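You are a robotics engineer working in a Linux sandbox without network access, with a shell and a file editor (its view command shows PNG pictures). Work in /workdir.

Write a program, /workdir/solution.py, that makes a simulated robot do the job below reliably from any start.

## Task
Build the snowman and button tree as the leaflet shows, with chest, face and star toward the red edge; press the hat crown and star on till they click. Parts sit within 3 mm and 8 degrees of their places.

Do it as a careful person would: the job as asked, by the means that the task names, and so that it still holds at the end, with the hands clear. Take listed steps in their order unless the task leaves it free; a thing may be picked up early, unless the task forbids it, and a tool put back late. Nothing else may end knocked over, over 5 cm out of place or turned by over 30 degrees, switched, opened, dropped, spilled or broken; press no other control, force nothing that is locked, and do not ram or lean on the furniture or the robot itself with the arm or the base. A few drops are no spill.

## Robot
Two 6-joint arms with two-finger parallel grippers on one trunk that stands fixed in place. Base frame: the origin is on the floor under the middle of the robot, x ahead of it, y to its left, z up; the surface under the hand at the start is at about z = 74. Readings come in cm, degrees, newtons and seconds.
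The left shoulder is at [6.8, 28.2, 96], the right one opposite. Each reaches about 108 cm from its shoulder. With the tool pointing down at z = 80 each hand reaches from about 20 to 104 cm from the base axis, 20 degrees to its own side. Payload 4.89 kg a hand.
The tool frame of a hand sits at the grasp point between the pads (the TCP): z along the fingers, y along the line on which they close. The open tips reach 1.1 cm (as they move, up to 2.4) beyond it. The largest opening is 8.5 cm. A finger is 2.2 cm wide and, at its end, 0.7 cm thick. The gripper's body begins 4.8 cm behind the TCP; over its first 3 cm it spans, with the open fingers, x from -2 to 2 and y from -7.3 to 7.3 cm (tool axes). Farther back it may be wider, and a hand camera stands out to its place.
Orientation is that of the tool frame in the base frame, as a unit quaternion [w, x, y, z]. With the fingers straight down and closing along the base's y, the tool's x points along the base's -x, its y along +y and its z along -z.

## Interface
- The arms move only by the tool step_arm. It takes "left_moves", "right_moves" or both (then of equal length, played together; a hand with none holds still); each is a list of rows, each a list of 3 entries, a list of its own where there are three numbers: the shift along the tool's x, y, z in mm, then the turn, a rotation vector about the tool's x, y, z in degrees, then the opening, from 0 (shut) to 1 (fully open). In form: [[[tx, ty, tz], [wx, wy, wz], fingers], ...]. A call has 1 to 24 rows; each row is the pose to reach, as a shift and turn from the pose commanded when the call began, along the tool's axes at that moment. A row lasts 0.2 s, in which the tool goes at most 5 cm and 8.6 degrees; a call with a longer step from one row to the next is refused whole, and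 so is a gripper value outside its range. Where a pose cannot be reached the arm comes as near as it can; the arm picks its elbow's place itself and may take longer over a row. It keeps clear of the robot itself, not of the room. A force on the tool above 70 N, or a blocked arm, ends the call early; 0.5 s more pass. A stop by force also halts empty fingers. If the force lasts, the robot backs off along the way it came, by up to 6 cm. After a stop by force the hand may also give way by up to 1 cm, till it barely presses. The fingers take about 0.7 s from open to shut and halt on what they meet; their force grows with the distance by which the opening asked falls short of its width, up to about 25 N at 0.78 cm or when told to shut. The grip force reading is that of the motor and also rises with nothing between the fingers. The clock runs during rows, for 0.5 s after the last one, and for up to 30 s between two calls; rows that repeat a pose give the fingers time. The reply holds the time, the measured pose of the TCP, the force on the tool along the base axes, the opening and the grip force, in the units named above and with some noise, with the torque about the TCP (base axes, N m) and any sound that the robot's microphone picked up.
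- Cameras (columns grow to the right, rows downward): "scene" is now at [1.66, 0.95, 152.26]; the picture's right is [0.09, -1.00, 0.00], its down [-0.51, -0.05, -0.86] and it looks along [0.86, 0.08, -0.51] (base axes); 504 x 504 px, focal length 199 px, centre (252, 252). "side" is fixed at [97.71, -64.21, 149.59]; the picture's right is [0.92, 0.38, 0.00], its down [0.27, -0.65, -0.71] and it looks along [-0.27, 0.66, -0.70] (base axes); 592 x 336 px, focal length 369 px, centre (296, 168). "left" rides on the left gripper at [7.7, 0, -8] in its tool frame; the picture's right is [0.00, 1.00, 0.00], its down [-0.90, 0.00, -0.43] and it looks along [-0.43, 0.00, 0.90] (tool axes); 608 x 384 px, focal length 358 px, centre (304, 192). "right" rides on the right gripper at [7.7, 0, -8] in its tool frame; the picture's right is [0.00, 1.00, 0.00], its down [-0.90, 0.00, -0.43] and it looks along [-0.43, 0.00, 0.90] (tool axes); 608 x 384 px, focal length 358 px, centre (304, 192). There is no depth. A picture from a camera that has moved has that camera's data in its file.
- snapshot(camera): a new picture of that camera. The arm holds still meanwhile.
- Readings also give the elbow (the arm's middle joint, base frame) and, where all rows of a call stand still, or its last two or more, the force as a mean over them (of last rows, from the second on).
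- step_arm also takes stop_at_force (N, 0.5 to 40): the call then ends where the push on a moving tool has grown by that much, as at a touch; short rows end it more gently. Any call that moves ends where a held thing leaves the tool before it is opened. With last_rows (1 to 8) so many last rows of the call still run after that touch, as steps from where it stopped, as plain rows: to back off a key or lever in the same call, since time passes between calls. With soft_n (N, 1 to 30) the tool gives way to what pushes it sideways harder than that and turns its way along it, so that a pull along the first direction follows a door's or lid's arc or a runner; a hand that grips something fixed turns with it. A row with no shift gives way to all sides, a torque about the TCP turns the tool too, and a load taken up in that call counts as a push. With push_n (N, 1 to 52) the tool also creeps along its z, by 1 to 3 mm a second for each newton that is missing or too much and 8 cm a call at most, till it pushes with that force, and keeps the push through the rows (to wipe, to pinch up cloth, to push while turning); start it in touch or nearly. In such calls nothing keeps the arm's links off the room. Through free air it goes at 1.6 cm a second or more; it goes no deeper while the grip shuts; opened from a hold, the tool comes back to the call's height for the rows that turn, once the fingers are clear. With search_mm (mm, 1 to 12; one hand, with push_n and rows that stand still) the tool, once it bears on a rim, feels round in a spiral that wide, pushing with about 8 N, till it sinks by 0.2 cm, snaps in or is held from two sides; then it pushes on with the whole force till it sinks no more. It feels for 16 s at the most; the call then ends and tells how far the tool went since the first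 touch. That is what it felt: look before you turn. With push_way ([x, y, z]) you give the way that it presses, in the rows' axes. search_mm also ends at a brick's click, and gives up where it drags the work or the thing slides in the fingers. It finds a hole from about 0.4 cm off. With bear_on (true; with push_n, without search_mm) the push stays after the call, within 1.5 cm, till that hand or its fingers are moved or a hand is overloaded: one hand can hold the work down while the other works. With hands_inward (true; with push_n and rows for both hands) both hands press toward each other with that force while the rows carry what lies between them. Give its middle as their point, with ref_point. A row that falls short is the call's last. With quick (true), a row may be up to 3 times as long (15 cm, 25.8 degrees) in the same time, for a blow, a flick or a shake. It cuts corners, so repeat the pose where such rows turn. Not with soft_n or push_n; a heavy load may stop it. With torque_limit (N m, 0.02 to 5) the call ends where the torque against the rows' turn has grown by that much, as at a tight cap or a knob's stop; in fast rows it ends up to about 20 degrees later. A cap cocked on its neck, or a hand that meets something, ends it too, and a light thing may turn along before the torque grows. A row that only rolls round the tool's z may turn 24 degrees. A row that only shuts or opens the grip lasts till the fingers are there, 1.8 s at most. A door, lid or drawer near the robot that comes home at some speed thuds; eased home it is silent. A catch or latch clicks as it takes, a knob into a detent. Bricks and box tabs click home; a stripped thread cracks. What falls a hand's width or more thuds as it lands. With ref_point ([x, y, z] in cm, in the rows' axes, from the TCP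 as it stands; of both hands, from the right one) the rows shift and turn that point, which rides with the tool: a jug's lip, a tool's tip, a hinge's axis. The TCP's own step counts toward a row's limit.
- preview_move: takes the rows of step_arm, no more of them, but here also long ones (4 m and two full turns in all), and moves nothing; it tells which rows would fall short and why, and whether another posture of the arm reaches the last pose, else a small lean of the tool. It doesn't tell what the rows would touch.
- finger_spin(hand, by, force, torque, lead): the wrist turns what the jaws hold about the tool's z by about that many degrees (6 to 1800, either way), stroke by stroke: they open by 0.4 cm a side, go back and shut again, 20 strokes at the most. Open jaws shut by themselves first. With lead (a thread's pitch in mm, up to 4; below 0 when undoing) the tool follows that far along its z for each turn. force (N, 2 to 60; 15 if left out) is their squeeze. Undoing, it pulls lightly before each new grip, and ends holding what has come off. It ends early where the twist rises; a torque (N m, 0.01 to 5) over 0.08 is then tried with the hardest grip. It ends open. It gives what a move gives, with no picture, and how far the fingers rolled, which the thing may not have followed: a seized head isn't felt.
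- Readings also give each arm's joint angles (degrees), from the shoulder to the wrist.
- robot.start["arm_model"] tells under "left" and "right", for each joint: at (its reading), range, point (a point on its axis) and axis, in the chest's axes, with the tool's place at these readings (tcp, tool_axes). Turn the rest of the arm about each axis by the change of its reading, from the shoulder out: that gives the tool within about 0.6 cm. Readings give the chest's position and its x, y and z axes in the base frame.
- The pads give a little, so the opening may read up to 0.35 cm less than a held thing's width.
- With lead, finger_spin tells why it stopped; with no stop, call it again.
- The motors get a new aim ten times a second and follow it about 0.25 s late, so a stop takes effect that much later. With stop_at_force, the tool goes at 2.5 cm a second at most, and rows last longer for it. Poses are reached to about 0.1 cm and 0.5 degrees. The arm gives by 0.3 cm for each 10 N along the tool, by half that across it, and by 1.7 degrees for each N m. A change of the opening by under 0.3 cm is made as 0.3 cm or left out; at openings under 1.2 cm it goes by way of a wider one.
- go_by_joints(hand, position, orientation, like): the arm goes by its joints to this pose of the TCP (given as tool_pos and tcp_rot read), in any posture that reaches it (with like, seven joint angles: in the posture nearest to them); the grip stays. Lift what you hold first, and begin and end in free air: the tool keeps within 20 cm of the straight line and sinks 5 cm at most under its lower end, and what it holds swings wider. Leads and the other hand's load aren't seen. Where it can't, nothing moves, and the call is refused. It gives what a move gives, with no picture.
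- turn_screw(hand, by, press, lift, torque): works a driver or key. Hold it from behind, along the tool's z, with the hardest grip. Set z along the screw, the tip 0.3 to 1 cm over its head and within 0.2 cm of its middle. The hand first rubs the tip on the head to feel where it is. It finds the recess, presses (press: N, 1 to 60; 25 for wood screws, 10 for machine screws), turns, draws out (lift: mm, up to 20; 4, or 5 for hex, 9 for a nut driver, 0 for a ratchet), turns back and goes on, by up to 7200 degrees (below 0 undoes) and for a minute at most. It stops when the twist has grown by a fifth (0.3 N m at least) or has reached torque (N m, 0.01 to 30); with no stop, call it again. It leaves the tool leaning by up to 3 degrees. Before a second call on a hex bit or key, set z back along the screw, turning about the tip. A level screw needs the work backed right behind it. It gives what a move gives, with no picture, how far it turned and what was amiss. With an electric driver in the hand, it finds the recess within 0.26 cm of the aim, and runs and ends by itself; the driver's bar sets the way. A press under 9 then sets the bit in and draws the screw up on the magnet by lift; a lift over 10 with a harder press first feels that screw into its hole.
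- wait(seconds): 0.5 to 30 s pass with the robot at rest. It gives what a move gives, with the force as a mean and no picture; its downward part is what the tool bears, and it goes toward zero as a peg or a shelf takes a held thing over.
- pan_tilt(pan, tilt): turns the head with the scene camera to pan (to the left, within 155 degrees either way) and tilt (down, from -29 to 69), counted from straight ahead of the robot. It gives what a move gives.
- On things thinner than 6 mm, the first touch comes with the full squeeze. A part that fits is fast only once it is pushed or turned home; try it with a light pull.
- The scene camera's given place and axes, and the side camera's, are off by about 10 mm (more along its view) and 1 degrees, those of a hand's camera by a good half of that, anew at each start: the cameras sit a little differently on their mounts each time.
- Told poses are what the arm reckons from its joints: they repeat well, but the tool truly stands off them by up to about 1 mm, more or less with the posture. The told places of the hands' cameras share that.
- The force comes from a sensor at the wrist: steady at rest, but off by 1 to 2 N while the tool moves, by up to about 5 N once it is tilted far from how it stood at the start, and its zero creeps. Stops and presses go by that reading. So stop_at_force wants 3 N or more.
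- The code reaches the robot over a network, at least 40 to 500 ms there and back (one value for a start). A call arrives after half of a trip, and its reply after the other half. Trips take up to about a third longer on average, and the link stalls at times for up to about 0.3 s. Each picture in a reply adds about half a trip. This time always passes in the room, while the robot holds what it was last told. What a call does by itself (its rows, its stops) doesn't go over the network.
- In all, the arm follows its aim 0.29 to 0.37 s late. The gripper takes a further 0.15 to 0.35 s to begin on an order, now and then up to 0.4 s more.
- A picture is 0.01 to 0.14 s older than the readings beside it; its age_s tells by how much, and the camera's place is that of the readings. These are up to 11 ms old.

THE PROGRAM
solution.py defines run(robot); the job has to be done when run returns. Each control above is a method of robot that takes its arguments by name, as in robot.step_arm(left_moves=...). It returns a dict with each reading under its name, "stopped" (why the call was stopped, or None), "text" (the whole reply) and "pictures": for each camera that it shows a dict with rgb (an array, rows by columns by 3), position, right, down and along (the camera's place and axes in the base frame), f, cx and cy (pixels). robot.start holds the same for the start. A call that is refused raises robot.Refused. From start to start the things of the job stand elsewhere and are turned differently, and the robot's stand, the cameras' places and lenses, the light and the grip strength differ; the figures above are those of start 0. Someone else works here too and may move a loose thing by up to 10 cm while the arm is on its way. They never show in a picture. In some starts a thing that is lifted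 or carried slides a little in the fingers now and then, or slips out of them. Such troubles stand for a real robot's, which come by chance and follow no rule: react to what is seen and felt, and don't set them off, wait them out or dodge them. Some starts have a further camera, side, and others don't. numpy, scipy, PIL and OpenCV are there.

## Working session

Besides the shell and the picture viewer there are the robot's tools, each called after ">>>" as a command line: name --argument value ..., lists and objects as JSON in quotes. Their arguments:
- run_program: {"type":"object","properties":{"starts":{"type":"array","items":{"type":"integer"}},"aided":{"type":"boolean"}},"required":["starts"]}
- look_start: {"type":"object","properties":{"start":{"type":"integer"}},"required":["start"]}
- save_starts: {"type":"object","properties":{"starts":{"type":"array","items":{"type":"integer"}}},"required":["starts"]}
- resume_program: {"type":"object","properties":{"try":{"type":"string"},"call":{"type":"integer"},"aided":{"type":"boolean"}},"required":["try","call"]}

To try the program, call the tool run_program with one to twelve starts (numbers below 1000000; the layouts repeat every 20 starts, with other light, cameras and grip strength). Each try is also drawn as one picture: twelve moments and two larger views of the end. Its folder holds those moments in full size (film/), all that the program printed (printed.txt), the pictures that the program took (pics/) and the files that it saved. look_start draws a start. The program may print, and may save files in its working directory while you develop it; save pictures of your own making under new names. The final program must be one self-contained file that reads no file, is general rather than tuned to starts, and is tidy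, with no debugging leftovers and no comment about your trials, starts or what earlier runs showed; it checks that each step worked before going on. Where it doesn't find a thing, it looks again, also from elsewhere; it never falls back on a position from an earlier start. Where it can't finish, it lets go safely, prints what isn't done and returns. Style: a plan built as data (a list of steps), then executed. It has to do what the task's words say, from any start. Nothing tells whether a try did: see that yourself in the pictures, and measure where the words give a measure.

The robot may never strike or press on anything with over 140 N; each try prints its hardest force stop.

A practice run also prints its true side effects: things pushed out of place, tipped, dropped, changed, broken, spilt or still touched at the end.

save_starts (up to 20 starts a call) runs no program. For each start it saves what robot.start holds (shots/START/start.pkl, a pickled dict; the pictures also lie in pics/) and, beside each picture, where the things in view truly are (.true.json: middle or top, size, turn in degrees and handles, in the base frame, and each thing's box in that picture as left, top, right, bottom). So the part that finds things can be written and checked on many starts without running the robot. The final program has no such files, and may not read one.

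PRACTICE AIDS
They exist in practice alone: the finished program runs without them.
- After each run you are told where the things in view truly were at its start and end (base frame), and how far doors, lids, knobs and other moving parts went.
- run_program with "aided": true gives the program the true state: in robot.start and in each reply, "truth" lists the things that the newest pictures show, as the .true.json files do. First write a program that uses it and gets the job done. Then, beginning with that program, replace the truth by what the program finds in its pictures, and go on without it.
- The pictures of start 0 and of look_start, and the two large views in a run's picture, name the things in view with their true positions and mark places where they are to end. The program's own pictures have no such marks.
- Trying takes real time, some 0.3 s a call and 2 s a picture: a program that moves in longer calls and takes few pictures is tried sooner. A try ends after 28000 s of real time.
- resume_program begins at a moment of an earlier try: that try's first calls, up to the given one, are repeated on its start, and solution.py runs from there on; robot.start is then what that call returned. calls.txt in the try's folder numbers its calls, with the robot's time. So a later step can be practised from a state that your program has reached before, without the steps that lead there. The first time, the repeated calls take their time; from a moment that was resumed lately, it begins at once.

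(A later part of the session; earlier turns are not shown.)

```bash
cd /workdir && cat src/a_geo.py src/b_things.py src/d_arm.py
```

```text
"""Builds the snowman and the button tree on the snow board.

Lengths are in cm, angles in degrees, poses are 4 x 4 matrices in the base frame.
"""
import re
from collections import namedtuple
from functools import lru_cache
from itertools import product

import cv2
import numpy as np
from scipy.ndimage import gaussian_filter1d
from scipy.spatial import ConvexHull
from scipy.spatial.transform import Rotation

# ---------------------------------------------------------------- geometry

X, Y, Z = 0, 1, 2


def turn(axis, degrees):
    """The pose turned about one axis; an array of angles gives an array of poses."""
    angle = np.radians(degrees)
    pose = np.zeros(np.shape(angle) + (4, 4))
    j, k = (axis + 1) % 3, (axis + 2) % 3
    pose[..., axis, axis] = pose[..., 3, 3] = 1
    pose[..., j, j] = pose[..., k, k] = np.cos(angle)
    pose[..., k, j], pose[..., j, k] = np.sin(angle), -np.sin(angle)
    return pose


def shift(x=0.0, y=0.0, z=0.0):
    pose = turn(Z, np.zeros(np.broadcast(x, y, z).shape))
    pose[..., 0, 3], pose[..., 1, 3], pose[..., 2, 3] = x, y, z
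    return pose


def nudge(six):
    """The pose given by a shift and a rotation vector."""
    pose = shift(*six[:3])
    pose[:3, :3] = Rotation.from_rotvec(six[3:], degrees=True).as_matrix()
    return pose


def six_of(pose):
    return np.r_[pose[:3, 3], Rotation.from_matrix(pose[:3, :3]).as_rotvec(degrees=True)]


def apply(pose, points):
    return np.asarray(points) @ np.swapaxes(pose[..., :3, :3], -1, -2) + (
        pose[..., None, :3, 3] if pose.ndim > 2 else pose[:3, 3])


def wrap(angle, period=360):
    return (angle + period / 2) % period - period / 2


def yaw_of(pose):
    return np.degrees(np.arctan2(pose[..., 1, 0], pose[..., 0, 0]))


def tilt_of(pose):
    return np.degrees(np.arccos(np.clip(pose[..., 2, 2], -1, 1)))


def apart(a, b):
    """The distance and the angle between two poses."""
    six = six_of(inv(a) @ b)
    return norm(six[:3]), norm(six[3:])


def facing(heading, lean):
    """The tool pointing down, its body leaning toward the heading and its camera on top."""
    return turn(Z, heading) @ turn(Y, 180 + np.asarray(lean))


inv, norm = np.linalg.inv, np.linalg.norm

# ---------------------------------------------------------------- the things of the job

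Piece = namedtuple("Piece", "colour points faces")


def solid(colour, points):
    hull = ConvexHull(points)
    return Piece(colour, hull.points[hull.vertices], np.unique(hull.equations.round(4), axis=0))


def mark(colour, points):
    """A flat patch of colour on a solid."""
    return Piece(colour, np.array(points, float), None)


def box(xs, ys, zs):
    return np.array(list(product(xs, ys, zs)), float)


def lathe(profile, count=32):
    """A round body about z from its (radius, height) profile."""
    angles = np.arange(count) * 2 * np.pi / count
    return np.array([(r * np.cos(a), r * np.sin(a), z) for r, z in profile for a in angles])


def disc(width, height, rounding):
    foot = [(width / 2 - rounding * inward, rounding * up) for inward, up in ((1, 0), (0.3, 0.3), (0, 1))]
    return lathe(foot + [(r, height - z) for r, z in foot])


def ball(width, height):
    return lathe([(np.sqrt(width ** 2 / 4 - z ** 2), z + height / 2) for z in np.linspace(-height / 2, height / 2, 11)])


def stick(start, end, start_radius, end_radius):
    along = np.subtract(end, start)
    pose = shift(*start)
    pose[:3, :3] = Rotation.align_vectors([along], [[0, 0, 1]])[0].as_matrix()
    return apply(pose, lathe([(start_radius, 0), (end_radius, norm(along))], 10))


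def finger_reach(gap):
    """How far the finger tips reach beyond the tool's origin at this opening."""
    return 2.4 - 5.715 * (1 - np.sqrt(1 - (gap / 11.43 - 0.109) ** 2))


def finger_blocks(gap):
    """Convex blocks round both fingers, in the tool frame."""
    tip, inner = finger_reach(gap), gap / 2
    pad = np.r_[box((-1.1, 1.1), (inner, inner + 0.75), [tip]),
                box((-1.1, 1.1), (inner, inner + 1.45), (tip - 0.6, tip - 3.75))]
    link = np.r_[box((-1.4, 1.4), (inner + 0.5, inner + 1.9), [tip - 3.2]),
                 box((-1.9, 1.9), (inner + 0.5, inner + 3.2), [tip - 4.6]),
                 box((-1.9, 1.9), (0.6, max(inner + 3.2, 6.0)), [-7.5])]
    return [block * [1, side, 1] for block in (pad, link) for side in (1, -1)]


def hand_blocks(gap):
    """Convex blocks round the whole gripper with its camera, in the tool frame."""
    camera = [(x, y, z) for x, z in ((6.4, -9.4), (8.6, -8.3), (10, -10.4), (7.6, -11.7)) for y in (-2.1, 2.1)]
    return finger_blocks(gap) + [
        box((-2.2, 2.2), (-3.8, 3.8), (-4.8, -10.3)), lathe([(3.9, -10.3), (4.2, -20)], 12), np.array(camera),
        box((3, 7.6), (-1.5, 1.5), (-11.2, -12.8)), box((-5.7, -2.8), (-2.5, 2.5), (-8.3, -12.1))]


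def skin(blocks, spacing):
    """Points spread over the faces of convex blocks."""
    points = [np.vstack(blocks)]
    for block in blocks:
        for corners in block[ConvexHull(block).simplices]:
            count = int(norm(corners - np.roll(corners, 1, 0), axis=1).max() / spacing) + 1
            shares = np.array([(i, j, count - i - j) for i in range(count + 1) for j in range(count + 1 - i)])
            points.append(shares @ corners / count)
    points = np.vstack(points)
    _, kept = np.unique((points / spacing * 1.3).round(), axis=0, return_index=True)
    return np.vstack([*blocks, points[kept]])


@lru_cache(maxsize=None)
def hand_points(gap):
    return skin(hand_blocks(gap), 0.6)


# A grip is a tool pose in the part's frame, the part's width between the pads, a cost, and whether
# it is firm enough to fit the part with.
Grip = namedtuple("Grip", "tool width cost firm", defaults=[True])
Post = namedtuple("Post", "x y top")
# rests: the ways in which a part can lie, upright first. period: the turn after which it looks the same.
Part = namedtuple("Part", "shape height period rests grips")
Furnishing = namedtuple("Furnishing", "patch shape bulk yaws twins margin")

UPRIGHT = np.eye(4)
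LEANS = {33: 0.0, 42: 0.4, 22: 0.8, 52: 1.5}
ALL_ROUND = range(0, 360, 10)


def grips_on(width, low, headings=ALL_ROUND, leans=LEANS, rest=UPRIGHT, centre=(0, 0, 0), cost=0.0):
    """Grips with level jaws on a resting part, the pads' lowest corner this low over the ground.

    The tool leans, so that a rod coming up through the part passes in front of the palm.
    """
    x, y, _ = apply(rest, centre)
    return [Grip(inv(rest) @ shift(x, y, low) @ turn(Z, heading) @ shift(0.15 * np.sign(lean)) @ facing(0, lean)
                 @ shift(1.1 * np.sign(lean), 0, -finger_reach(width)), width, cost + extra)
            for heading in headings for lean, extra in leans.items()]


def ring(colour, width, height, rounding=0.15, low=0.15):
    return Part([solid(colour, disc(width, height, rounding))], height, 0, [UPRIGHT], grips_on(width, low))


def snowball():
    return Part([solid("white", ball(5.4, 4.4))], 4.4, 0, [UPRIGHT], grips_on(5.4, 1.3))


def chest():
    arms = [solid("twig", stick((2 * side, 0, 2.17), (4.25 * side, 0, 3.12), 0.17, 0.17)) for side in (1, -1)]
    grips = [grip for slant in (0, 12, -12, 24, -24)
             for grip in grips_on(4.5, 1.0, (slant, slant + 180), cost=abs(slant) / 60)]
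    return Part([solid("white", ball(4.5, 3.7)), *arms], 3.7, 360, [UPRIGHT], grips)


def head():
    nose = solid("orange", stick((0, -1.6, 1.45), (0, -3.25, 1.45), 0.31, 0.06))
    grips = [grip for slant in (0, 12, -12, 24, -24, 36, -36)
             for grip in grips_on(3.6, 0.6, (slant + 90, slant - 90), cost=abs(slant) / 90)]
    return Part([solid("white", ball(3.6, 3.0)), nose], 3.0, 360, [UPRIGHT], grips)


def gift():
    ribbons = [mark("yellow", box((-x, x), (-y, y), [2.42])) for x, y in ((0.22, 1.3), (1.3, 0.22))]
    return Part([solid("purple", box((-1.3, 1.3), (-1.3, 1.3), (0, 2.4))), *ribbons], 2.4, 90, [UPRIGHT],
                grips_on(2.6, 0.5, range(0, 360, 90)))


def star():
    kite = [(0, 0), (-0.55, 0.76), (0, 2.1), (0.55, 0.76)]
    point = np.array([(x, y, z) for x, z in kite for y in (-0.55, 0.55)])
    shape = [solid("yellow", apply(shift(z=2.86) @ turn(Y, 72 * k), point)) for k in range(5)]
    lying = shift(0, 2.6, 0.95) @ turn(X, 95)
    steep = {45: 0.2, 38: 0.4, 55: 0.4, -45: 0.6, -38: 0.6}
    grips = grips_on(1.1, 2.35, (0, 180))
    for rest in (lying, lying @ turn(Z, 180)):
        by_points = grips_on(4.0, 0.15, (90, -90), steep, rest, (0, 0, 3.51))
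        by_ends = grips_on(4.96, 0.15, (0, 180), LEANS, rest, (0, 0, 2.48), cost=2)
        grips += [grip._replace(firm=False) for grip in by_points + by_ends]
    return Part(shape + [solid("yellow", disc(1.8, 1.9, 0.12))], 4.96, 180, [UPRIGHT, lying], grips)


PARTS = {
    "trunk": ring("brown", 2.2, 2.2, low=0.3), "gift": gift(), "snowball": snowball(), "chest": chest(),
    "scarf": ring("red", 4.0, 1.0, 0.25), "head": head(), "hat brim": ring("dark", 4.2, 0.9),
    "hat band": ring("pink", 2.7, 0.9), "hat crown": ring("dark", 2.6, 2.0, low=0.3), "star": star(),
    **{f"{size} {colour} button": ring(colour, width, 1.1, 0.25)
       for colour, widths in (("green", (5.4, 4.5, 3.6, 2.7)), ("teal", (4.95, 4.05, 3.15, 2.25)))
       for size, width in zip(("widest", "large", "medium", "small"), widths)},
}

# In the board's frame the red edge lies toward -y, and so does the front of every part.
BOARD_TOP, TRAY_FLOOR, TRAY_RIM = 2.0, 0.5, 1.25
POSTS = {"long rod": Post(-5.6, 1.2, 17.2), "short rod": Post(5.6, 1.2, 14.4), "square peg": Post(0, -2.8, 3.3)}


def rod(length):
    """A rod with its tapered tip at the origin."""
    return lathe([(0.4, -length), (0.4, -0.35), (0.21, 0)], 16)


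ROD_TIP = [solid("wood", rod(1.6)), solid(None, lathe([(0.9, -1.3), (0.9, -1.2)], 8))]


def board():
    slab = box((-10, 10), (-5.5, 5.5), (0, BOARD_TOP))
    rods = [rod(top - BOARD_TOP) + [x, y, top] for x, y, top in (POSTS["long rod"], POSTS["short rod"])]
    x, y, top = POSTS["square peg"]
    shape = [mark("white", box((-10, 10), (-5.5, 5.5), [BOARD_TOP + 0.01])),
             mark("red", box((-9.8, 9.8), (-5.3, -4.7), [BOARD_TOP + 0.02])),
             *[solid("wood", points) for points in rods], solid(None, slab)]
    peg = box((x - 0.45, x + 0.45), (y - 0.45, y + 0.45), (0, top))
    return Furnishing(shape[0], shape, [slab, peg, *[points + [0, 0, 0.8] for points in rods]], (0, 180), (0, 180), 0.2)


def tray(colour):
    xs, ys = (-14.45, 14.45), (-13.5, 13.5)
    rims = [box((x, x - 0.4 * np.sign(x)), ys, [TRAY_RIM]) for x in xs]
    rims += [box(xs, (y, y - 0.4 * np.sign(y)), [TRAY_RIM]) for y in ys]
    return Furnishing(mark(colour, box(xs, ys, [TRAY_RIM])), [solid(colour, box(xs, ys, (0, TRAY_RIM)))],
                      [box(xs, ys, [TRAY_FLOOR]), *rims], (0, 90), (0, 90), 0.15)


def leaflet():
    face = mark("white", apply(turn(Y, -62), box((0, 29.7), (-21, 21), [0])))
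    steps = [box((0.53 * z, 18), (-21, 21), [z + 2]) for z in range(0, 26, 2)]
    return Furnishing(face, [face], steps, (-40, 40), (0,), 1.2)


FURNISHINGS = {"board": board(), "blue tray": tray("blue"), "tan tray": tray("tan"), "leaflet": leaflet()}

# ---------------------------------------------------------------- arms

UPPER_ARM, FOREARM, WRIST_SIDE, WRIST_LINK, HAND_LENGTH = 42.5, 39.2, 13.4, 10.0, 24.2
ROW_SHIFT, ROW_TURN, ROWS_A_CALL = 4.5, 8.0, 24
FULL_GAP = 8.5


class Arm:
    """One arm: its kinematics, and its moves as rows for step_arm."""

    def __init__(self, robot, side):
        self.robot, self.side = robot, side
        model = robot.start["arm_model"][side]
        self.base = np.add(robot.start["chest position"], model["point"][0])
        self.sign = model["axis"][0][2]
        self.limits = np.delete(model["range"], 2, axis=0) + [6, -6]
        self.mount = np.eye(4)
        self.gains = None
        self.opening = FULL_GAP
        self.clicked = False
        self.read(robot.start)
        self.aim = self.pose

    def read(self, reply):
        w, x, y, z = reply[self.side + "_tcp_rot"]
        self.pose = shift(*reply[self.side + "_tool_pos"])
        self.pose[:3, :3] = Rotation.from_quat([x, y, z, w]).as_matrix()
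        self.gap = reply[self.side + "_finger_gap"]
        self.force = np.array(reply[self.side + "_wrist_force"])

    def joints(self, pose):
        """The joint angles for tool poses, elbow up; NaN where the arm cannot reach."""
        wrist = pose[..., :3, 3] - HAND_LENGTH * pose[..., :3, 2] - self.base
        span = np.hypot(wrist[..., 0], wrist[..., 1])
        with np.errstate(invalid="ignore"):
            azimuth = np.arctan2(wrist[..., 1], wrist[..., 0]) - np.arcsin(self.sign * WRIST_SIDE / span)
            m = turn(Z, -np.degrees(azimuth)) @ pose @ turn(Y, 180)
            pitch = np.arctan2(m[..., 0, 2], m[..., 2, 2])
            side = np.arcsin(np.clip(m[..., 1, 2], -1, 1))
            roll = np.arctan2(m[..., 1, 0], m[..., 1, 1])
            out = np.sqrt(span ** 2 - WRIST_SIDE ** 2) - WRIST_LINK * np.cos(pitch)
            up = wrist[..., 2] + WRIST_LINK * np.sin(pitch)
            elbow = np.arccos((out ** 2 + up ** 2 - UPPER_ARM ** 2 - FOREARM ** 2) / (2 * UPPER_ARM * FOREARM))
        shoulder = np.arctan2(out, up) - np.arctan2(FOREARM * np.sin(elbow), UPPER_ARM + FOREARM * np.cos(elbow))
        return np.degrees(np.stack([self.sign * azimuth, shoulder, elbow, shoulder + elbow - pitch,
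                                    np.pi / 2 + self.sign * side, -self.sign * roll], -1))

    def links(self, q):
        """The poses of the elbow, the wrist's first and second joints and the tool."""
        elbow = shift(*self.base) @ turn(Z, self.sign * q[..., 0]) @ turn(Y, q[..., 1]) @ shift(z=UPPER_ARM)
        first = elbow @ turn(Y, q[..., 2]) @ shift(z=FOREARM) @ turn(Y, -q[..., 3])
        second = first @ shift(WRIST_LINK, self.sign * WRIST_SIDE) @ turn(X, self.sign * (90 - q[..., 4]))
        return elbow, first, second, second @ turn(Y, 180) @ turn(Z, self.sign * q[..., 5]) @ shift(z=HAND_LENGTH)

    def strain(self, pose):
        """How awkward tool poses are for the arm: 0 at ease, infinite out of reach."""
        q = self.joints(pose)
        within = np.all((q > self.limits[:, 0]) & (q < self.limits[:, 1]), -1)
        within &= (q[..., 2] > 16) & (abs(q[..., 4] - 90) < 68)
        awkward = np.maximum(40 - q[..., 2], 0) / 24 + np.maximum(abs(q[..., 4] - 90) - 45, 0) / 23
        return np.where(within, awkward, np.inf)

    def swing(self, start, end):
        """Tool poses from start to end with every joint turning evenly."""
        a, b = self.joints(start), self.joints(end)
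        dense = self.links(a + np.linspace(0, 1, 200)[:, None] * (b - a))[-1]
        steps = inv(dense[:-1]) @ dense[1:]
        size = np.maximum(norm(steps[:, :3, 3], axis=1) / ROW_SHIFT,
                          np.degrees(Rotation.from_matrix(steps[:, :3, :3]).magnitude()) / ROW_TURN)
        gone = np.r_[0, np.cumsum(size + 1e-9)]
        marks = np.interp(np.linspace(0, gone[-1], int(gone[-1]) + 2)[1:], gone, np.linspace(0, 1, 200))
        return list(self.links(a + marks[:, None] * (b - a))[-1])

    @staticmethod
    def line(start, end, step=ROW_SHIFT):
        """Tool poses along the straight line from start to end."""
        six = six_of(inv(start) @ end)
        count = int(max(norm(six[:3]) / step, norm(six[3:]) / ROW_TURN)) + 1
        return [start @ nudge(six * k / count) for k in range(1, count + 1)]

    def follow(self, poses, **options):
        """Plays tool poses row by row. Gives why the move was stopped, or None."""
        calls = -(-len(poses) // ROWS_A_CALL)
        for chunk in np.array_split(np.array(poses), calls):
            sixes = [six_of(inv(self.aim) @ pose) for pose in chunk]
            rows = [[(10 * six[:3]).tolist(), six[3:].tolist(), self.opening / FULL_GAP] for six in sixes]
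            try:
                reply = self.robot.step_arm(**{self.side + "_moves": rows}, **options)
            except self.robot.Refused as refusal:
                return f"was refused a move ({refusal})"
            self.read(reply)
            self.clicked |= bool(re.search(r"^heard.*(snap|click)", reply["text"], re.MULTILINE))
            self.aim = chunk[-1]
            distance, angle = apart(self.aim, self.pose)
            if reply["stopped"] or distance > 1.2 or angle > 4:
                self.aim = self.pose
                return reply["stopped"] or "fell short"
        return None

    def slide(self, end, step=ROW_SHIFT, **options):
        return self.follow(self.line(self.aim, end, step) + [end], **options)

    def rest_at(self, pose):
        """Goes to a pose close by and stays, so that the force is read as a mean."""
        return self.follow([pose] * 4)

    def open_to(self, gap):
        self.opening = float(np.clip(gap, 0, FULL_GAP))
        return self.follow([self.aim])
```

```bash
cd /workdir && cat src/c_vision.py src/e_scene.py
```

```text
# ---------------------------------------------------------------- vision

# Shades of each colour as log(R/G), log(B/G) and log(brightness), the table top being 0, 0, 0.
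PALETTE = {
    "grey": [(0, 0, 0.05), (0, 0, -0.2), (0, 0, -0.45)],
    "white": [(0.045, -0.03, 0.45), (0.045, -0.03, 0.25), (0.05, -0.04, 0.05)],
    "dark": [(0.03, 0.01, -0.75), (0.03, 0.01, -1.1), (0, 0, -1.6)],
    "blue": [(-0.2, 0.2, -0.05), (-0.23, 0.22, -0.4), (-0.3, 0.25, -0.85)],
    "tan": [(0.13, -0.2, 0.35), (0.14, -0.22, 0.05), (0.17, -0.28, -0.35)],
    "wood": [(0.22, -0.36, 0.05), (0.27, -0.42, -0.35)],
    "brown": [(0.3, -0.22, -0.55), (0.24, -0.15, -0.9), (0.38, -0.3, -0.95), (0.25, -0.2, -1.4)],
    "red": [(1.15, -0.08, -0.5), (0.8, -0.08, -0.35), (1.0, -0.1, -1.0)],
    "pink": [(0.55, 0.15, -0.05), (0.65, 0.17, -0.55), (0.35, 0.1, 0.15)],
    "green": [(-0.75, -0.48, -0.5), (-0.6, -0.42, -1.1), (-0.4, -0.3, -0.2)],
    "teal": [(-0.85, -0.12, -0.15), (-0.8, -0.14, -0.7), (-0.55, -0.15, -1.15), (-0.4, -0.08, 0.15)],
    "purple": [(0.25, 0.45, -0.2), (0.3, 0.58, -0.6), (0.3, 0.55, -1.1)],
    "yellow": [(0.28, -1.1, -0.1), (0.33, -1.15, -0.55), (0.22, -0.75, 0.1)],
    "orange": [(0.58, -0.55, -0.15), (0.62, -0.6, -0.6)],
}
SHADE_LOW, SHADE_STEP, SHADE_COUNT = np.array([-1.3, -1.7, -2.4]), np.array([0.025, 0.025, 0.08]), (120, 104, 44)
CAMERA = shift(7.7, 0, -8) @ turn(Y, -25.56) @ turn(Z, 90)


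def likeness_tables():
    """For every shade, how likely it is to be each colour of the palette."""
    shades = (np.indices(SHADE_COUNT).reshape(3, -1).T + 0.5) * SHADE_STEP + SHADE_LOW
    nearness = {}
    for colour, samples in PALETTE.items():
        spreads = [[0.05 + 0.13 * np.hypot(r, b)] * 2 + [0.22] for r, b, _ in samples]
        squares = [(((shades - sample) / spread) ** 2).sum(1) for sample, spread in zip(samples, spreads)]
        nearness[colour] = (1 + np.min(squares, 0) / 6) ** -4
    total = sum(nearness.values())
    nearness["twig"] = nearness["brown"] + nearness["dark"] + nearness["grey"] * (shades[:, 2] < -0.2)
    return {colour: (value / total).astype(np.float32) for colour, value in nearness.items()}


LIKENESS = likeness_tables()


def table_colour(rgb):
    """The prevailing grey in the middle of a picture of the table."""
    pixels = rgb[130:250:3, 80:-80:3].reshape(-1, 3) + 1.0
    chroma, middle = np.log(pixels[:, ::2] / pixels[:, 1:2]), np.zeros(2)
    for spread in (0.3, 0.15, 0.08, 0.05):
        grey = np.argsort(abs(chroma - middle).max(1))[:max((abs(chroma - middle).max(1) < spread).sum(), 50)]
        middle = np.median(chroma[grey], 0)
    return np.median(pixels[grey], 0)


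def fill(image, pixels, value):
    corners = cv2.convexHull(np.clip(pixels * 8, -1e5, 1e5).round().astype(np.int32))
    cv2.fillConvexPoly(image, corners, value, shift=3)


class View:
    """A picture from a hand camera, with the means to project into it."""

    def __init__(self, picture, arm):
        self.arm, self.gap = arm, arm.gap
        self.told = shift(*picture["position"])
        self.told[:3, :3] = Rotation.from_matrix(np.c_[picture["right"], picture["down"], picture["along"]]).as_matrix()
        self.tool = self.told @ inv(CAMERA)
        self.focal, self.middle = picture["f"], np.array([picture["cx"], picture["cy"]]) - 0.5
        if arm.gains is None:
            arm.gains = table_colour(picture["rgb"])
        self.rgb = cv2.GaussianBlur((picture["rgb"] / arm.gains).astype(np.float32), (0, 0), 0.6)
        level = self.rgb + 0.08
        shade = np.log(np.dstack([level[..., ::2] / level[..., 1:2], level.mean(2)]))
        cells = np.moveaxis((shade - SHADE_LOW) / SHADE_STEP, 2, 0).astype(int)
        self.shade = np.ravel_multi_index(cells, SHADE_COUNT, mode="clip").astype(np.int32)
        self.uncover()

    @property
    def pose(self):
        return self.told @ self.arm.mount

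    def uncover(self):
        """Marks the pixels that the fingers leave free."""
        covered = np.zeros(self.shade.shape, np.uint8)
        for block in finger_blocks(self.gap):
            fill(covered, self.project(apply(self.tool, block)), 1)
        self.free = cv2.dilate(covered, np.ones((9, 9), np.uint8)) == 0

    def project(self, points):
        local = apply(inv(self.pose), points)
        return self.focal * local[..., :2] / np.maximum(local[..., 2:], 0.5) + self.middle

    def on_level(self, pixel, height):
        """The point at this height that a pixel shows."""
        ray = self.pose[:3, :3] @ np.r_[(pixel - self.middle) / self.focal, 1]
        return self.pose[:3, 3] + ray * (height - self.pose[2, 3]) / min(ray[2], -1e-3)

    def scale_at(self, point):
        """Pixels to a centimetre."""
        return self.focal / max(apply(inv(self.pose), point)[2], 5.0)

    def likeness(self, colour):
        return LIKENESS[colour][self.shade]

    def shows(self, pixels, margin=4):
        column, row = np.round(pixels).astype(int).T
        height, width = self.free.shape
        inside = (column >= margin) & (column < width - margin) & (row >= margin) & (row < height - margin)
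        return inside & self.free[np.clip(row, 0, height - 1), np.clip(column, 0, width - 1)]


def pierces(eye, points, piece, beyond):
    """Whether the rays from the eye meet a solid piece before the points, or also beyond them."""
    start = piece.faces[:, :3] @ eye + piece.faces[:, 3] - (0.04 if beyond else 0)
    slope = (points - eye) @ piece.faces[:, :3].T
    crossing = -start / np.where(abs(slope) < 1e-9, 1e-9, slope)
    enter = np.where(slope < 0, crossing, -np.inf).max(1)
    leave = np.where(slope >= 0, crossing, np.inf).min(1)
    return enter < np.minimum(leave, np.inf if beyond else 1)


def outline(view, shape, pose):
    """For each piece: its colour, points of its visible outline and their normals in the picture."""
    eye = apply(inv(pose), view.pose[:3, 3])
    for piece in shape:
        if piece.colour is None:
            continue
        pixels = view.project(apply(pose, piece.points))
        ring = cv2.convexHull(pixels.astype(np.float32), returnPoints=False)[:, 0]
        ring = np.r_[ring, ring[0]]
        sides = np.diff(pixels[ring], axis=0)
        lengths = norm(sides, axis=1) + 1e-9
        gone = np.r_[0, np.cumsum(lengths)]
        count = int(np.clip(gone[-1] / 3, 8, 120))
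        marks = (np.arange(count) + 0.5) / count * gone[-1]
        side = np.searchsorted(gone, marks) - 1
        part = ((marks - gone[side]) / lengths[side])[:, None]
        points = piece.points[ring[side]] * (1 - part) + piece.points[ring[side + 1]] * part
        seen = view.shows(view.project(apply(pose, points)))
        for other in shape:
            if other is not piece and other.faces is not None:
                seen &= ~pierces(eye, points, other, beyond=other.colour == piece.colour)
        if seen.any():
            yield piece.colour, points[seen], (sides[side, ::-1] * [1, -1] / lengths[side, None])[seen]


def find_edges(view, colour, pixels, normals, reach):
    """How far along each normal the colour ends, and how surely."""
    steps = np.arange(-reach - 4, reach + 4.1, 0.5)
    probes = (pixels[:, None] + normals[:, None] * steps[:, None]).astype(np.float32)
    rgb = cv2.remap(view.rgb, probes, None, cv2.INTER_LINEAR, borderMode=cv2.BORDER_REPLICATE)
    like = LIKENESS[colour][cv2.remap(view.shade, probes, None, cv2.INTER_NEAREST, borderMode=cv2.BORDER_REPLICATE)]
    slope = norm(gaussian_filter1d(rgb, 1.4, axis=1, order=1), axis=2)
    slope += 0.3 * np.maximum(-gaussian_filter1d(like, 1.8, axis=1, order=1), 0)
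    like = gaussian_filter1d(like, 1.4, axis=1)
    inside, outside = np.roll(like, 4, 1), np.roll(like, -4, 1)
    sure = slope / (slope + 0.015) * (0.15 + 0.85 * np.sqrt(inside)) * (1 - 0.6 * outside)
    peak = (slope >= np.roll(slope, 1, 1)) & (slope >= np.roll(slope, -1, 1)) & (abs(steps) <= reach)
    best = np.argmax(peak * sure * np.exp(-(steps / reach) ** 2 / 2), 1)
    row = np.arange(len(pixels))
    before, at, after = slope[row, best - 1], slope[row, best], slope[row, np.minimum(best + 1, len(steps) - 1)]
    between = np.clip((before - after) / (2 * (before - 2 * at + after) - 1e-9), -1, 1)
    return steps[best] + between / 2, (peak * sure)[row, best]


Fit = namedtuple("Fit", "pose support points")


def fit(views, shape, pose, play, frame=None, reaches=(6, 4, 3, 2), slack=1.3, mount_play=None):
    """Moves a shape until its outline lies on the edges in the views.

    play is how far it may shift and turn along the axes of frame (by default level, at the shape's
    origin). With mount_play, the mount of the views' camera is fitted too. The support is the
    share of the outline that lies on an edge of the right colour.
    """
    frame = shift(*pose[:3, 3]) if frame is None else frame
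    carried, arm = inv(frame) @ pose, views[0].arm
    spread = np.r_[play, mount_play or [0] * 6]
    state = np.r_[np.zeros(6), six_of(arm.mount) if mount_play else np.zeros(6)]
    for reach in reaches:
        moved = frame @ nudge(state[:6])
        rows, offsets, weights = [np.zeros((0, 12))], [[]], [[]]
        for view in views:
            for colour, points, normals in outline(view, shape, moved @ carried):
                local = apply(carried, points)
                to_camera = inv(view.pose) @ moved
                seen = apply(to_camera, local)
                offset, sure = find_edges(view, colour, view.project(apply(moved, local)), normals, reach)
                pull = view.focal / seen[:, 2:] * np.c_[normals, -(normals * seen[:, :2]).sum(1) / seen[:, 2]]
                push = pull @ to_camera[:3, :3]
                rows.append(np.c_[push, np.radians(np.cross(local, push)), -pull, -np.radians(np.cross(seen, pull))])
                offsets.append(offset)
                weights.append(sure)
        rows, offsets, weights = np.concatenate(rows) * spread, np.concatenate(offsets), np.concatenate(weights)
        change = np.zeros(12)
        for softness in (1, 0.6, 0.4, 0.3, 0.25):
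            trust = weights / (1 + ((offsets - rows @ change) / (softness * reach)) ** 2) ** 2
            change = np.linalg.solve(rows.T * trust @ rows + np.eye(12),
                                     rows.T * trust @ offsets - state / np.maximum(spread, 1e-9))
        state += change * spread
        if mount_play:
            arm.mount = nudge(state[6:])
    on_edge = np.minimum(weights / 0.4, 1) * (abs(offsets - rows @ change) < slack)
    return Fit(frame @ nudge(state[:6]) @ carried, on_edge.sum() / max(len(on_edge), 1), len(on_edge))


def match(view, shape, poses, radius, free):
    """Slides the picture of a small shape in each pose over the view: the best score and its pose."""
    centre = apply(poses[0], shape[0].points.mean(0))
    scale = view.scale_at(centre)
    extent = max(norm(apply(pose, piece.points) - centre, axis=1).max() for pose in poses[:2] for piece in shape)
    half, reach = int(1.25 * extent * scale) + 5, int(radius * scale) + 1
    corner = np.round(view.project(centre)) - half
    shade, known = (cv2.warpAffine(image, np.c_[np.eye(2), reach - corner], (2 * (half + reach) + 1,) * 2,
                                   flags=cv2.INTER_NEAREST) for image in (view.shade, free.view(np.uint8)))
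    colours = sorted({piece.colour for piece in shape})
    patches = [(LIKENESS[colour][shade] - 0.5) * known for colour in colours]
    best = (-np.inf, poses[0])
    for pose in poses:
        eye = apply(inv(pose), view.pose[:3, 3])
        behind = pierces(eye, np.array([piece.points.mean(0) for piece in shape]), shape[0], False)
        labels = np.zeros((2 * half + 1,) * 2, np.uint8)
        for k in sorted(range(len(shape)), key=lambda k: 0 if k == 0 else -1 if behind[k] else 1):
            fill(labels, view.project(apply(pose, shape[k].points)) - corner, colours.index(shape[k].colour) + 1)
        scores, weights = 0, np.sqrt(np.bincount(labels.ravel(), minlength=len(colours) + 1)[1:] + 1)
        for label, (patch, weight) in enumerate(zip(patches, weights / weights.sum()), 1):
            inside = (labels == label).astype(np.float32)
            around = cv2.dilate(inside, np.ones((7, 7), np.uint8)) - inside
            kernel = inside / max(inside.sum(), 1) - around / max(around.sum(), 1)
            scores = scores + cv2.matchTemplate(patch, kernel, cv2.TM_CCORR) * weight
        _, score, _, spot = cv2.minMaxLoc(scores)
        if score > best[0]:
            found = view.on_level(view.project(centre) + spot - reach, centre[2])
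            best = (score, shift(*(found - centre)) @ pose)
    return best


def scan(views, patch, poses, inset):
    """For each pose of a large four-cornered patch: how much its colour ends along its sides."""
    corners, middle = patch.points[[0, 1, 3, 2]], patch.points.mean(0)
    ends = np.roll(corners, -1, 0)
    points = np.concatenate([corners + (ends - corners) * part for part in np.linspace(0.1, 0.9, 5)])
    outward = np.tile((corners + ends) / 2 - middle, (5, 1))
    outward *= inset / norm(outward, axis=1, keepdims=True)
    inner, outer = apply(poses, points - outward), apply(poses, points + outward)
    total, count = 0, 0
    for view in views:
        like = np.pad(np.where(view.free, cv2.blur(view.likeness(patch.colour), (5, 5)) ** 2, np.nan), 1, constant_values=np.nan)
        spots = np.clip(view.project(np.array([inner, outer])) + 1.5, 0, np.subtract(like.shape[::-1], 1)).astype(int)
        contrast = np.subtract(*like[spots[..., 1], spots[..., 0]])
        total, count = total + np.nan_to_num(contrast), count + np.isfinite(contrast)
    return (total / (count + 0.3)).mean(1)


def blobs(view, colour, radius, free, height, count):
    """The points at this height where the strongest patches of a colour lie."""
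    spread = radius * view.scale_at(view.on_level(view.middle, height)) * 0.7
    zoom = min(1.0, 3 / spread)
    like = cv2.resize(view.likeness(colour) * free, None, fx=zoom, fy=zoom, interpolation=cv2.INTER_AREA)
    contrast = cv2.GaussianBlur(like, (0, 0), spread * zoom) - 0.8 * cv2.GaussianBlur(like, (0, 0), 2 * spread * zoom)
    rows, columns = np.nonzero((contrast == cv2.dilate(contrast, np.ones((7, 7), np.uint8))) & (contrast > 0.08))
    order = np.argsort(-contrast[rows, columns])[:count]
    return [view.on_level((np.array([columns[k], rows[k]]) + 0.5) / zoom - 0.5, height) for k in order]


def shows_front(views, shape, pose):
    """Whether the chest's top button lies on the side that the pose calls its front."""
    evidence = 0.0
    for view, side in product(views, (1, -1)):
        spots = np.array([(0, -2.06 * side, 2.8), (0, -1.66 * side, 3.4)])
        pixels = view.project(apply(pose, spots))
        if view.shows(pixels).all() and not pierces(apply(inv(pose), view.pose[:3, 3]), spots, shape[0], False).any():
            button, snow = (cv2.getRectSubPix(view.rgb, (1, 1), tuple(pixel)).mean() for pixel in pixels)
            evidence += side * (0.6 - button / snow) * view.scale_at(pose[:3, 3]) ** 2
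    return evidence >= 0

# ---------------------------------------------------------------- the scene

WORK_AREA = np.array([[30.0, -60.0], [120.0, 60.0]])
# A wall stands to the left: the arm keeps within this bound at first, then within so far of the blue tray's middle.
LEFT_BOUND, TRAY_TO_BOUND = 53.0, 29.5
CELL, MAP_CORNER, MAP_SIZE = 0.2, np.array([0.0, -90.0]), (750, 900)


def grid(xs, ys, z, yaws):
    x, y, yaw = np.array(list(product(xs, ys, yaws))).T
    return shift(x, y, z) @ turn(Z, yaw)


def moved(shape, pose, colour=None):
    """The solids of a shape in another frame; without a colour they only hide things."""
    planes = inv(pose)
    return [Piece(colour, apply(pose, piece.points), piece.faces @ planes) for piece in shape if piece.faces is not None]


def middle_of(name, pose):
    return apply(pose, (0, 0, PARTS[name].height / 2))


class Scene:
    """Where things are believed to be, and how they are found in views."""

    def __init__(self, table):
        self.table = table
        self.left_bound = LEFT_BOUND
        self.poses = {}
        self.built = {}

    def pose(self, name):
        return self.poses["board"] @ self.built[name] if name in self.built else self.poses[name]

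    def parts(self):
        return [name for name in PARTS if name in self.built and "board" in self.poses or name in self.poses]

    def ground(self, point):
        """The height of what a loose part rests on there."""
        for name, rise in (("board", BOARD_TOP), ("blue tray", TRAY_FLOOR), ("tan tray", TRAY_FLOOR)):
            if name in self.poses:
                if np.all(abs(apply(inv(self.poses[name]), point)[:2]) < FURNISHINGS[name].bulk[0].max(0)[:2]):
                    return self.table + rise
        return self.table

    def shape(self, name):
        if name == "board":
            return FURNISHINGS[name].shape + [
                piece for part, pose in self.built.items() for piece in moved(PARTS[part].shape, pose)]
        return (PARTS.get(name) or FURNISHINGS[name]).shape

    def unexplained(self, view, sought):
        """The pixels that show neither the fingers, the leaflet nor a known part other than those sought."""
        covered = np.zeros(view.free.shape, np.uint8)
        for name in self.parts() + ["leaflet"] * ("leaflet" in self.poses):
            if name not in sought:
                for piece in self.shape(name):
                    fill(covered, view.project(apply(self.pose(name), piece.points)), 1)
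        return view.free & (covered == 0)

    def find_furnishing(self, name, views):
        """Looks all over the views for the board, a tray or the leaflet, and notes it if it is there."""
        patch, (first, last) = FURNISHINGS[name].patch, FURNISHINGS[name].yaws
        coarse = grid(*[np.arange(*span, 3.0) for span in WORK_AREA.T], self.table, np.arange(first, last, 9))
        if name == "leaflet":
            coarse = coarse[coarse[:, 0, 3] > min((pose[0, 3] for pose in self.poses.values()), default=0) + 8]
        scores, rated = scan(views, patch, coarse, 1.8), []
        for _ in range(3):
            rough = coarse[np.argmax(scores)]
            scores[norm(coarse[:, :2, 3] - rough[:2, 3], axis=1) < 5] = -1
            for twin in FURNISHINGS[name].twins:
                fine = rough @ grid(np.arange(-3, 3.1, 0.6), np.arange(-3, 3.1, 0.6), 0, np.arange(-10, 11, 2) + twin)
                contrast = scan(views, patch, fine, 0.8)
                found = fit(views, self.shape(name), fine[np.argmax(contrast)], [2, 2, 0, 0, 0, 5],
                            reaches=(14, 10, 7, 5, 4), slack=4)
                rated.append((contrast.max() * found.support, found))
        rating, best = max(rated, key=lambda item: item[0])
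        DEBUG and print('   ', name, [(round(r, 2), round(f.support, 2), f.points) for r, f in rated[:3]])
        if rating > 0.06 and best.support > 0.5:
            self.poses[name] = best.pose

    def resting_poses(self, name, point):
        part = PARTS[name]
        spot = shift(point[0], point[1], self.ground(point))
        poses = []
        for rest in part.rests:
            period = part.period if rest is UPRIGHT else 360
            poses += [spot @ turn(Z, yaw) @ rest for yaw in range(0, max(period, 1), 10)]
        return poses

    def settle(self, name, views, pose):
        """Fits a loose part that rests on the ground."""
        part = PARTS[name]
        rocks = 3 if tilt_of(pose) > 20 else 0
        play = [1, 1, 0.03, rocks, rocks, 8 if part.period or rocks else 0]
        for reaches in ((7, 5), (3, 2)):
            lowest = min(apply(pose, piece.points)[:, 2].min() for piece in part.shape)
            pose = shift(z=self.ground(middle_of(name, pose)) - lowest) @ pose
            found = fit(views, part.shape, pose, play, shift(*middle_of(name, pose)), reaches)
            pose = found.pose
        return found

    def face_front(self, name, views, pose):
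        return pose @ turn(Z, 180) if name == "chest" and not shows_front(views, PARTS[name].shape, pose) else pose

    def sight(self, name, view, point, radius, free):
        """The part as one view shows it near a point: how sure that is, and its pose."""
        score, pose = match(view, PARTS[name].shape, self.resting_poses(name, point), radius, free)
        if score < 0.12:
            return 0.0, pose
        found = self.settle(name, [view], pose)
        return found.support * found.points / (found.points + 4) * min(1, 0.6 + score), found.pose

    def find_parts(self, names, views):
        """Looks all over the views for these parts, and notes those that are clearly there."""
        sightings = []
        for view in views:
            free = self.unexplained(view, names)
            for name in names:
                core = PARTS[name].shape[0]
                for point in blobs(view, core.colour, max(np.ptp(core.points[:, 0]) / 2, 1.3), free, self.table + 1.3, 5):
                    if np.all((point[:2] > WORK_AREA[0]) & (point[:2] < WORK_AREA[1])):
                        sure, pose = self.sight(name, view, point, 1.5, free)
                        sightings.append((name, sure, pose, middle_of(name, pose), view))
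        rated = []
        for name, sure, pose, centre, _ in sightings:
            alike = [(other, view) for its, other, _, at, view in sightings if its == name and norm(at - centre) < 0.8]
            rated.append((sure + 0.3 * sum(max(other - 0.6, 0) for other, _ in alike), name, sure, pose, centre))
        found = {}
        for rating, name, sure, pose, centre in sorted(rated, key=lambda item: -item[0]):
            if sure > 0.62 and name not in found and all(norm(centre - other) > 1.8 for other in found.values()):
                found[name] = centre
                self.poses[name] = self.face_front(name, views, pose)
        for name in set(names) & set(self.poses) - set(found):
            if any(norm(middle_of(name, self.poses[name]) - centre) < 1.8 for centre in found.values()):
                del self.poses[name]
        return found

    def track(self, name, views):
        """Follows a furnishing that has hardly moved. Tells whether it is there; None if out of sight."""
        if name not in self.poses:
            return False
        found = fit(views, self.shape(name), self.poses[name], [1, 1, 0, 0, 0, 3], reaches=(10, 6, 4, 3, 2), slack=2)
        DEBUG and print('   track', name, round(found.support, 2), found.points, six_of(inv(self.poses[name]) @ found.pose)[[0, 1, 5]].round(2))
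        if found.points < 60:
            return None
        if found.support > 0.65:
            self.poses[name] = found.pose
        return found.support > 0.65

    def terrain(self, margin, without=None):
        """A map of how high things stand, each widened by the margin."""
        blocks = [(apply(pose, block), FURNISHINGS[name].margin + margin)
                  for name, pose in self.poses.items() if name in FURNISHINGS for block in FURNISHINGS[name].bulk]
        blocks += [(apply(self.pose(name), piece.points), 0.2 + margin)
                   for name in self.parts() if name != without for piece in PARTS[name].shape]
        heights = np.full(MAP_SIZE[::-1], self.table, np.float32)
        for points, wider in sorted(blocks, key=lambda block: block[0][:, 2].max()):
            corners = cv2.convexHull(((points[:, :2] - MAP_CORNER) / CELL).round().astype(np.int32))
            cv2.fillConvexPoly(heights, corners, float(points[:, 2].max()))
            cv2.polylines(heights, [corners], True, float(points[:, 2].max()), int(2 * wider / CELL + 0.5))
        heights[int((self.left_bound - MAP_CORNER[1]) / CELL):] = 300
        return heights
```

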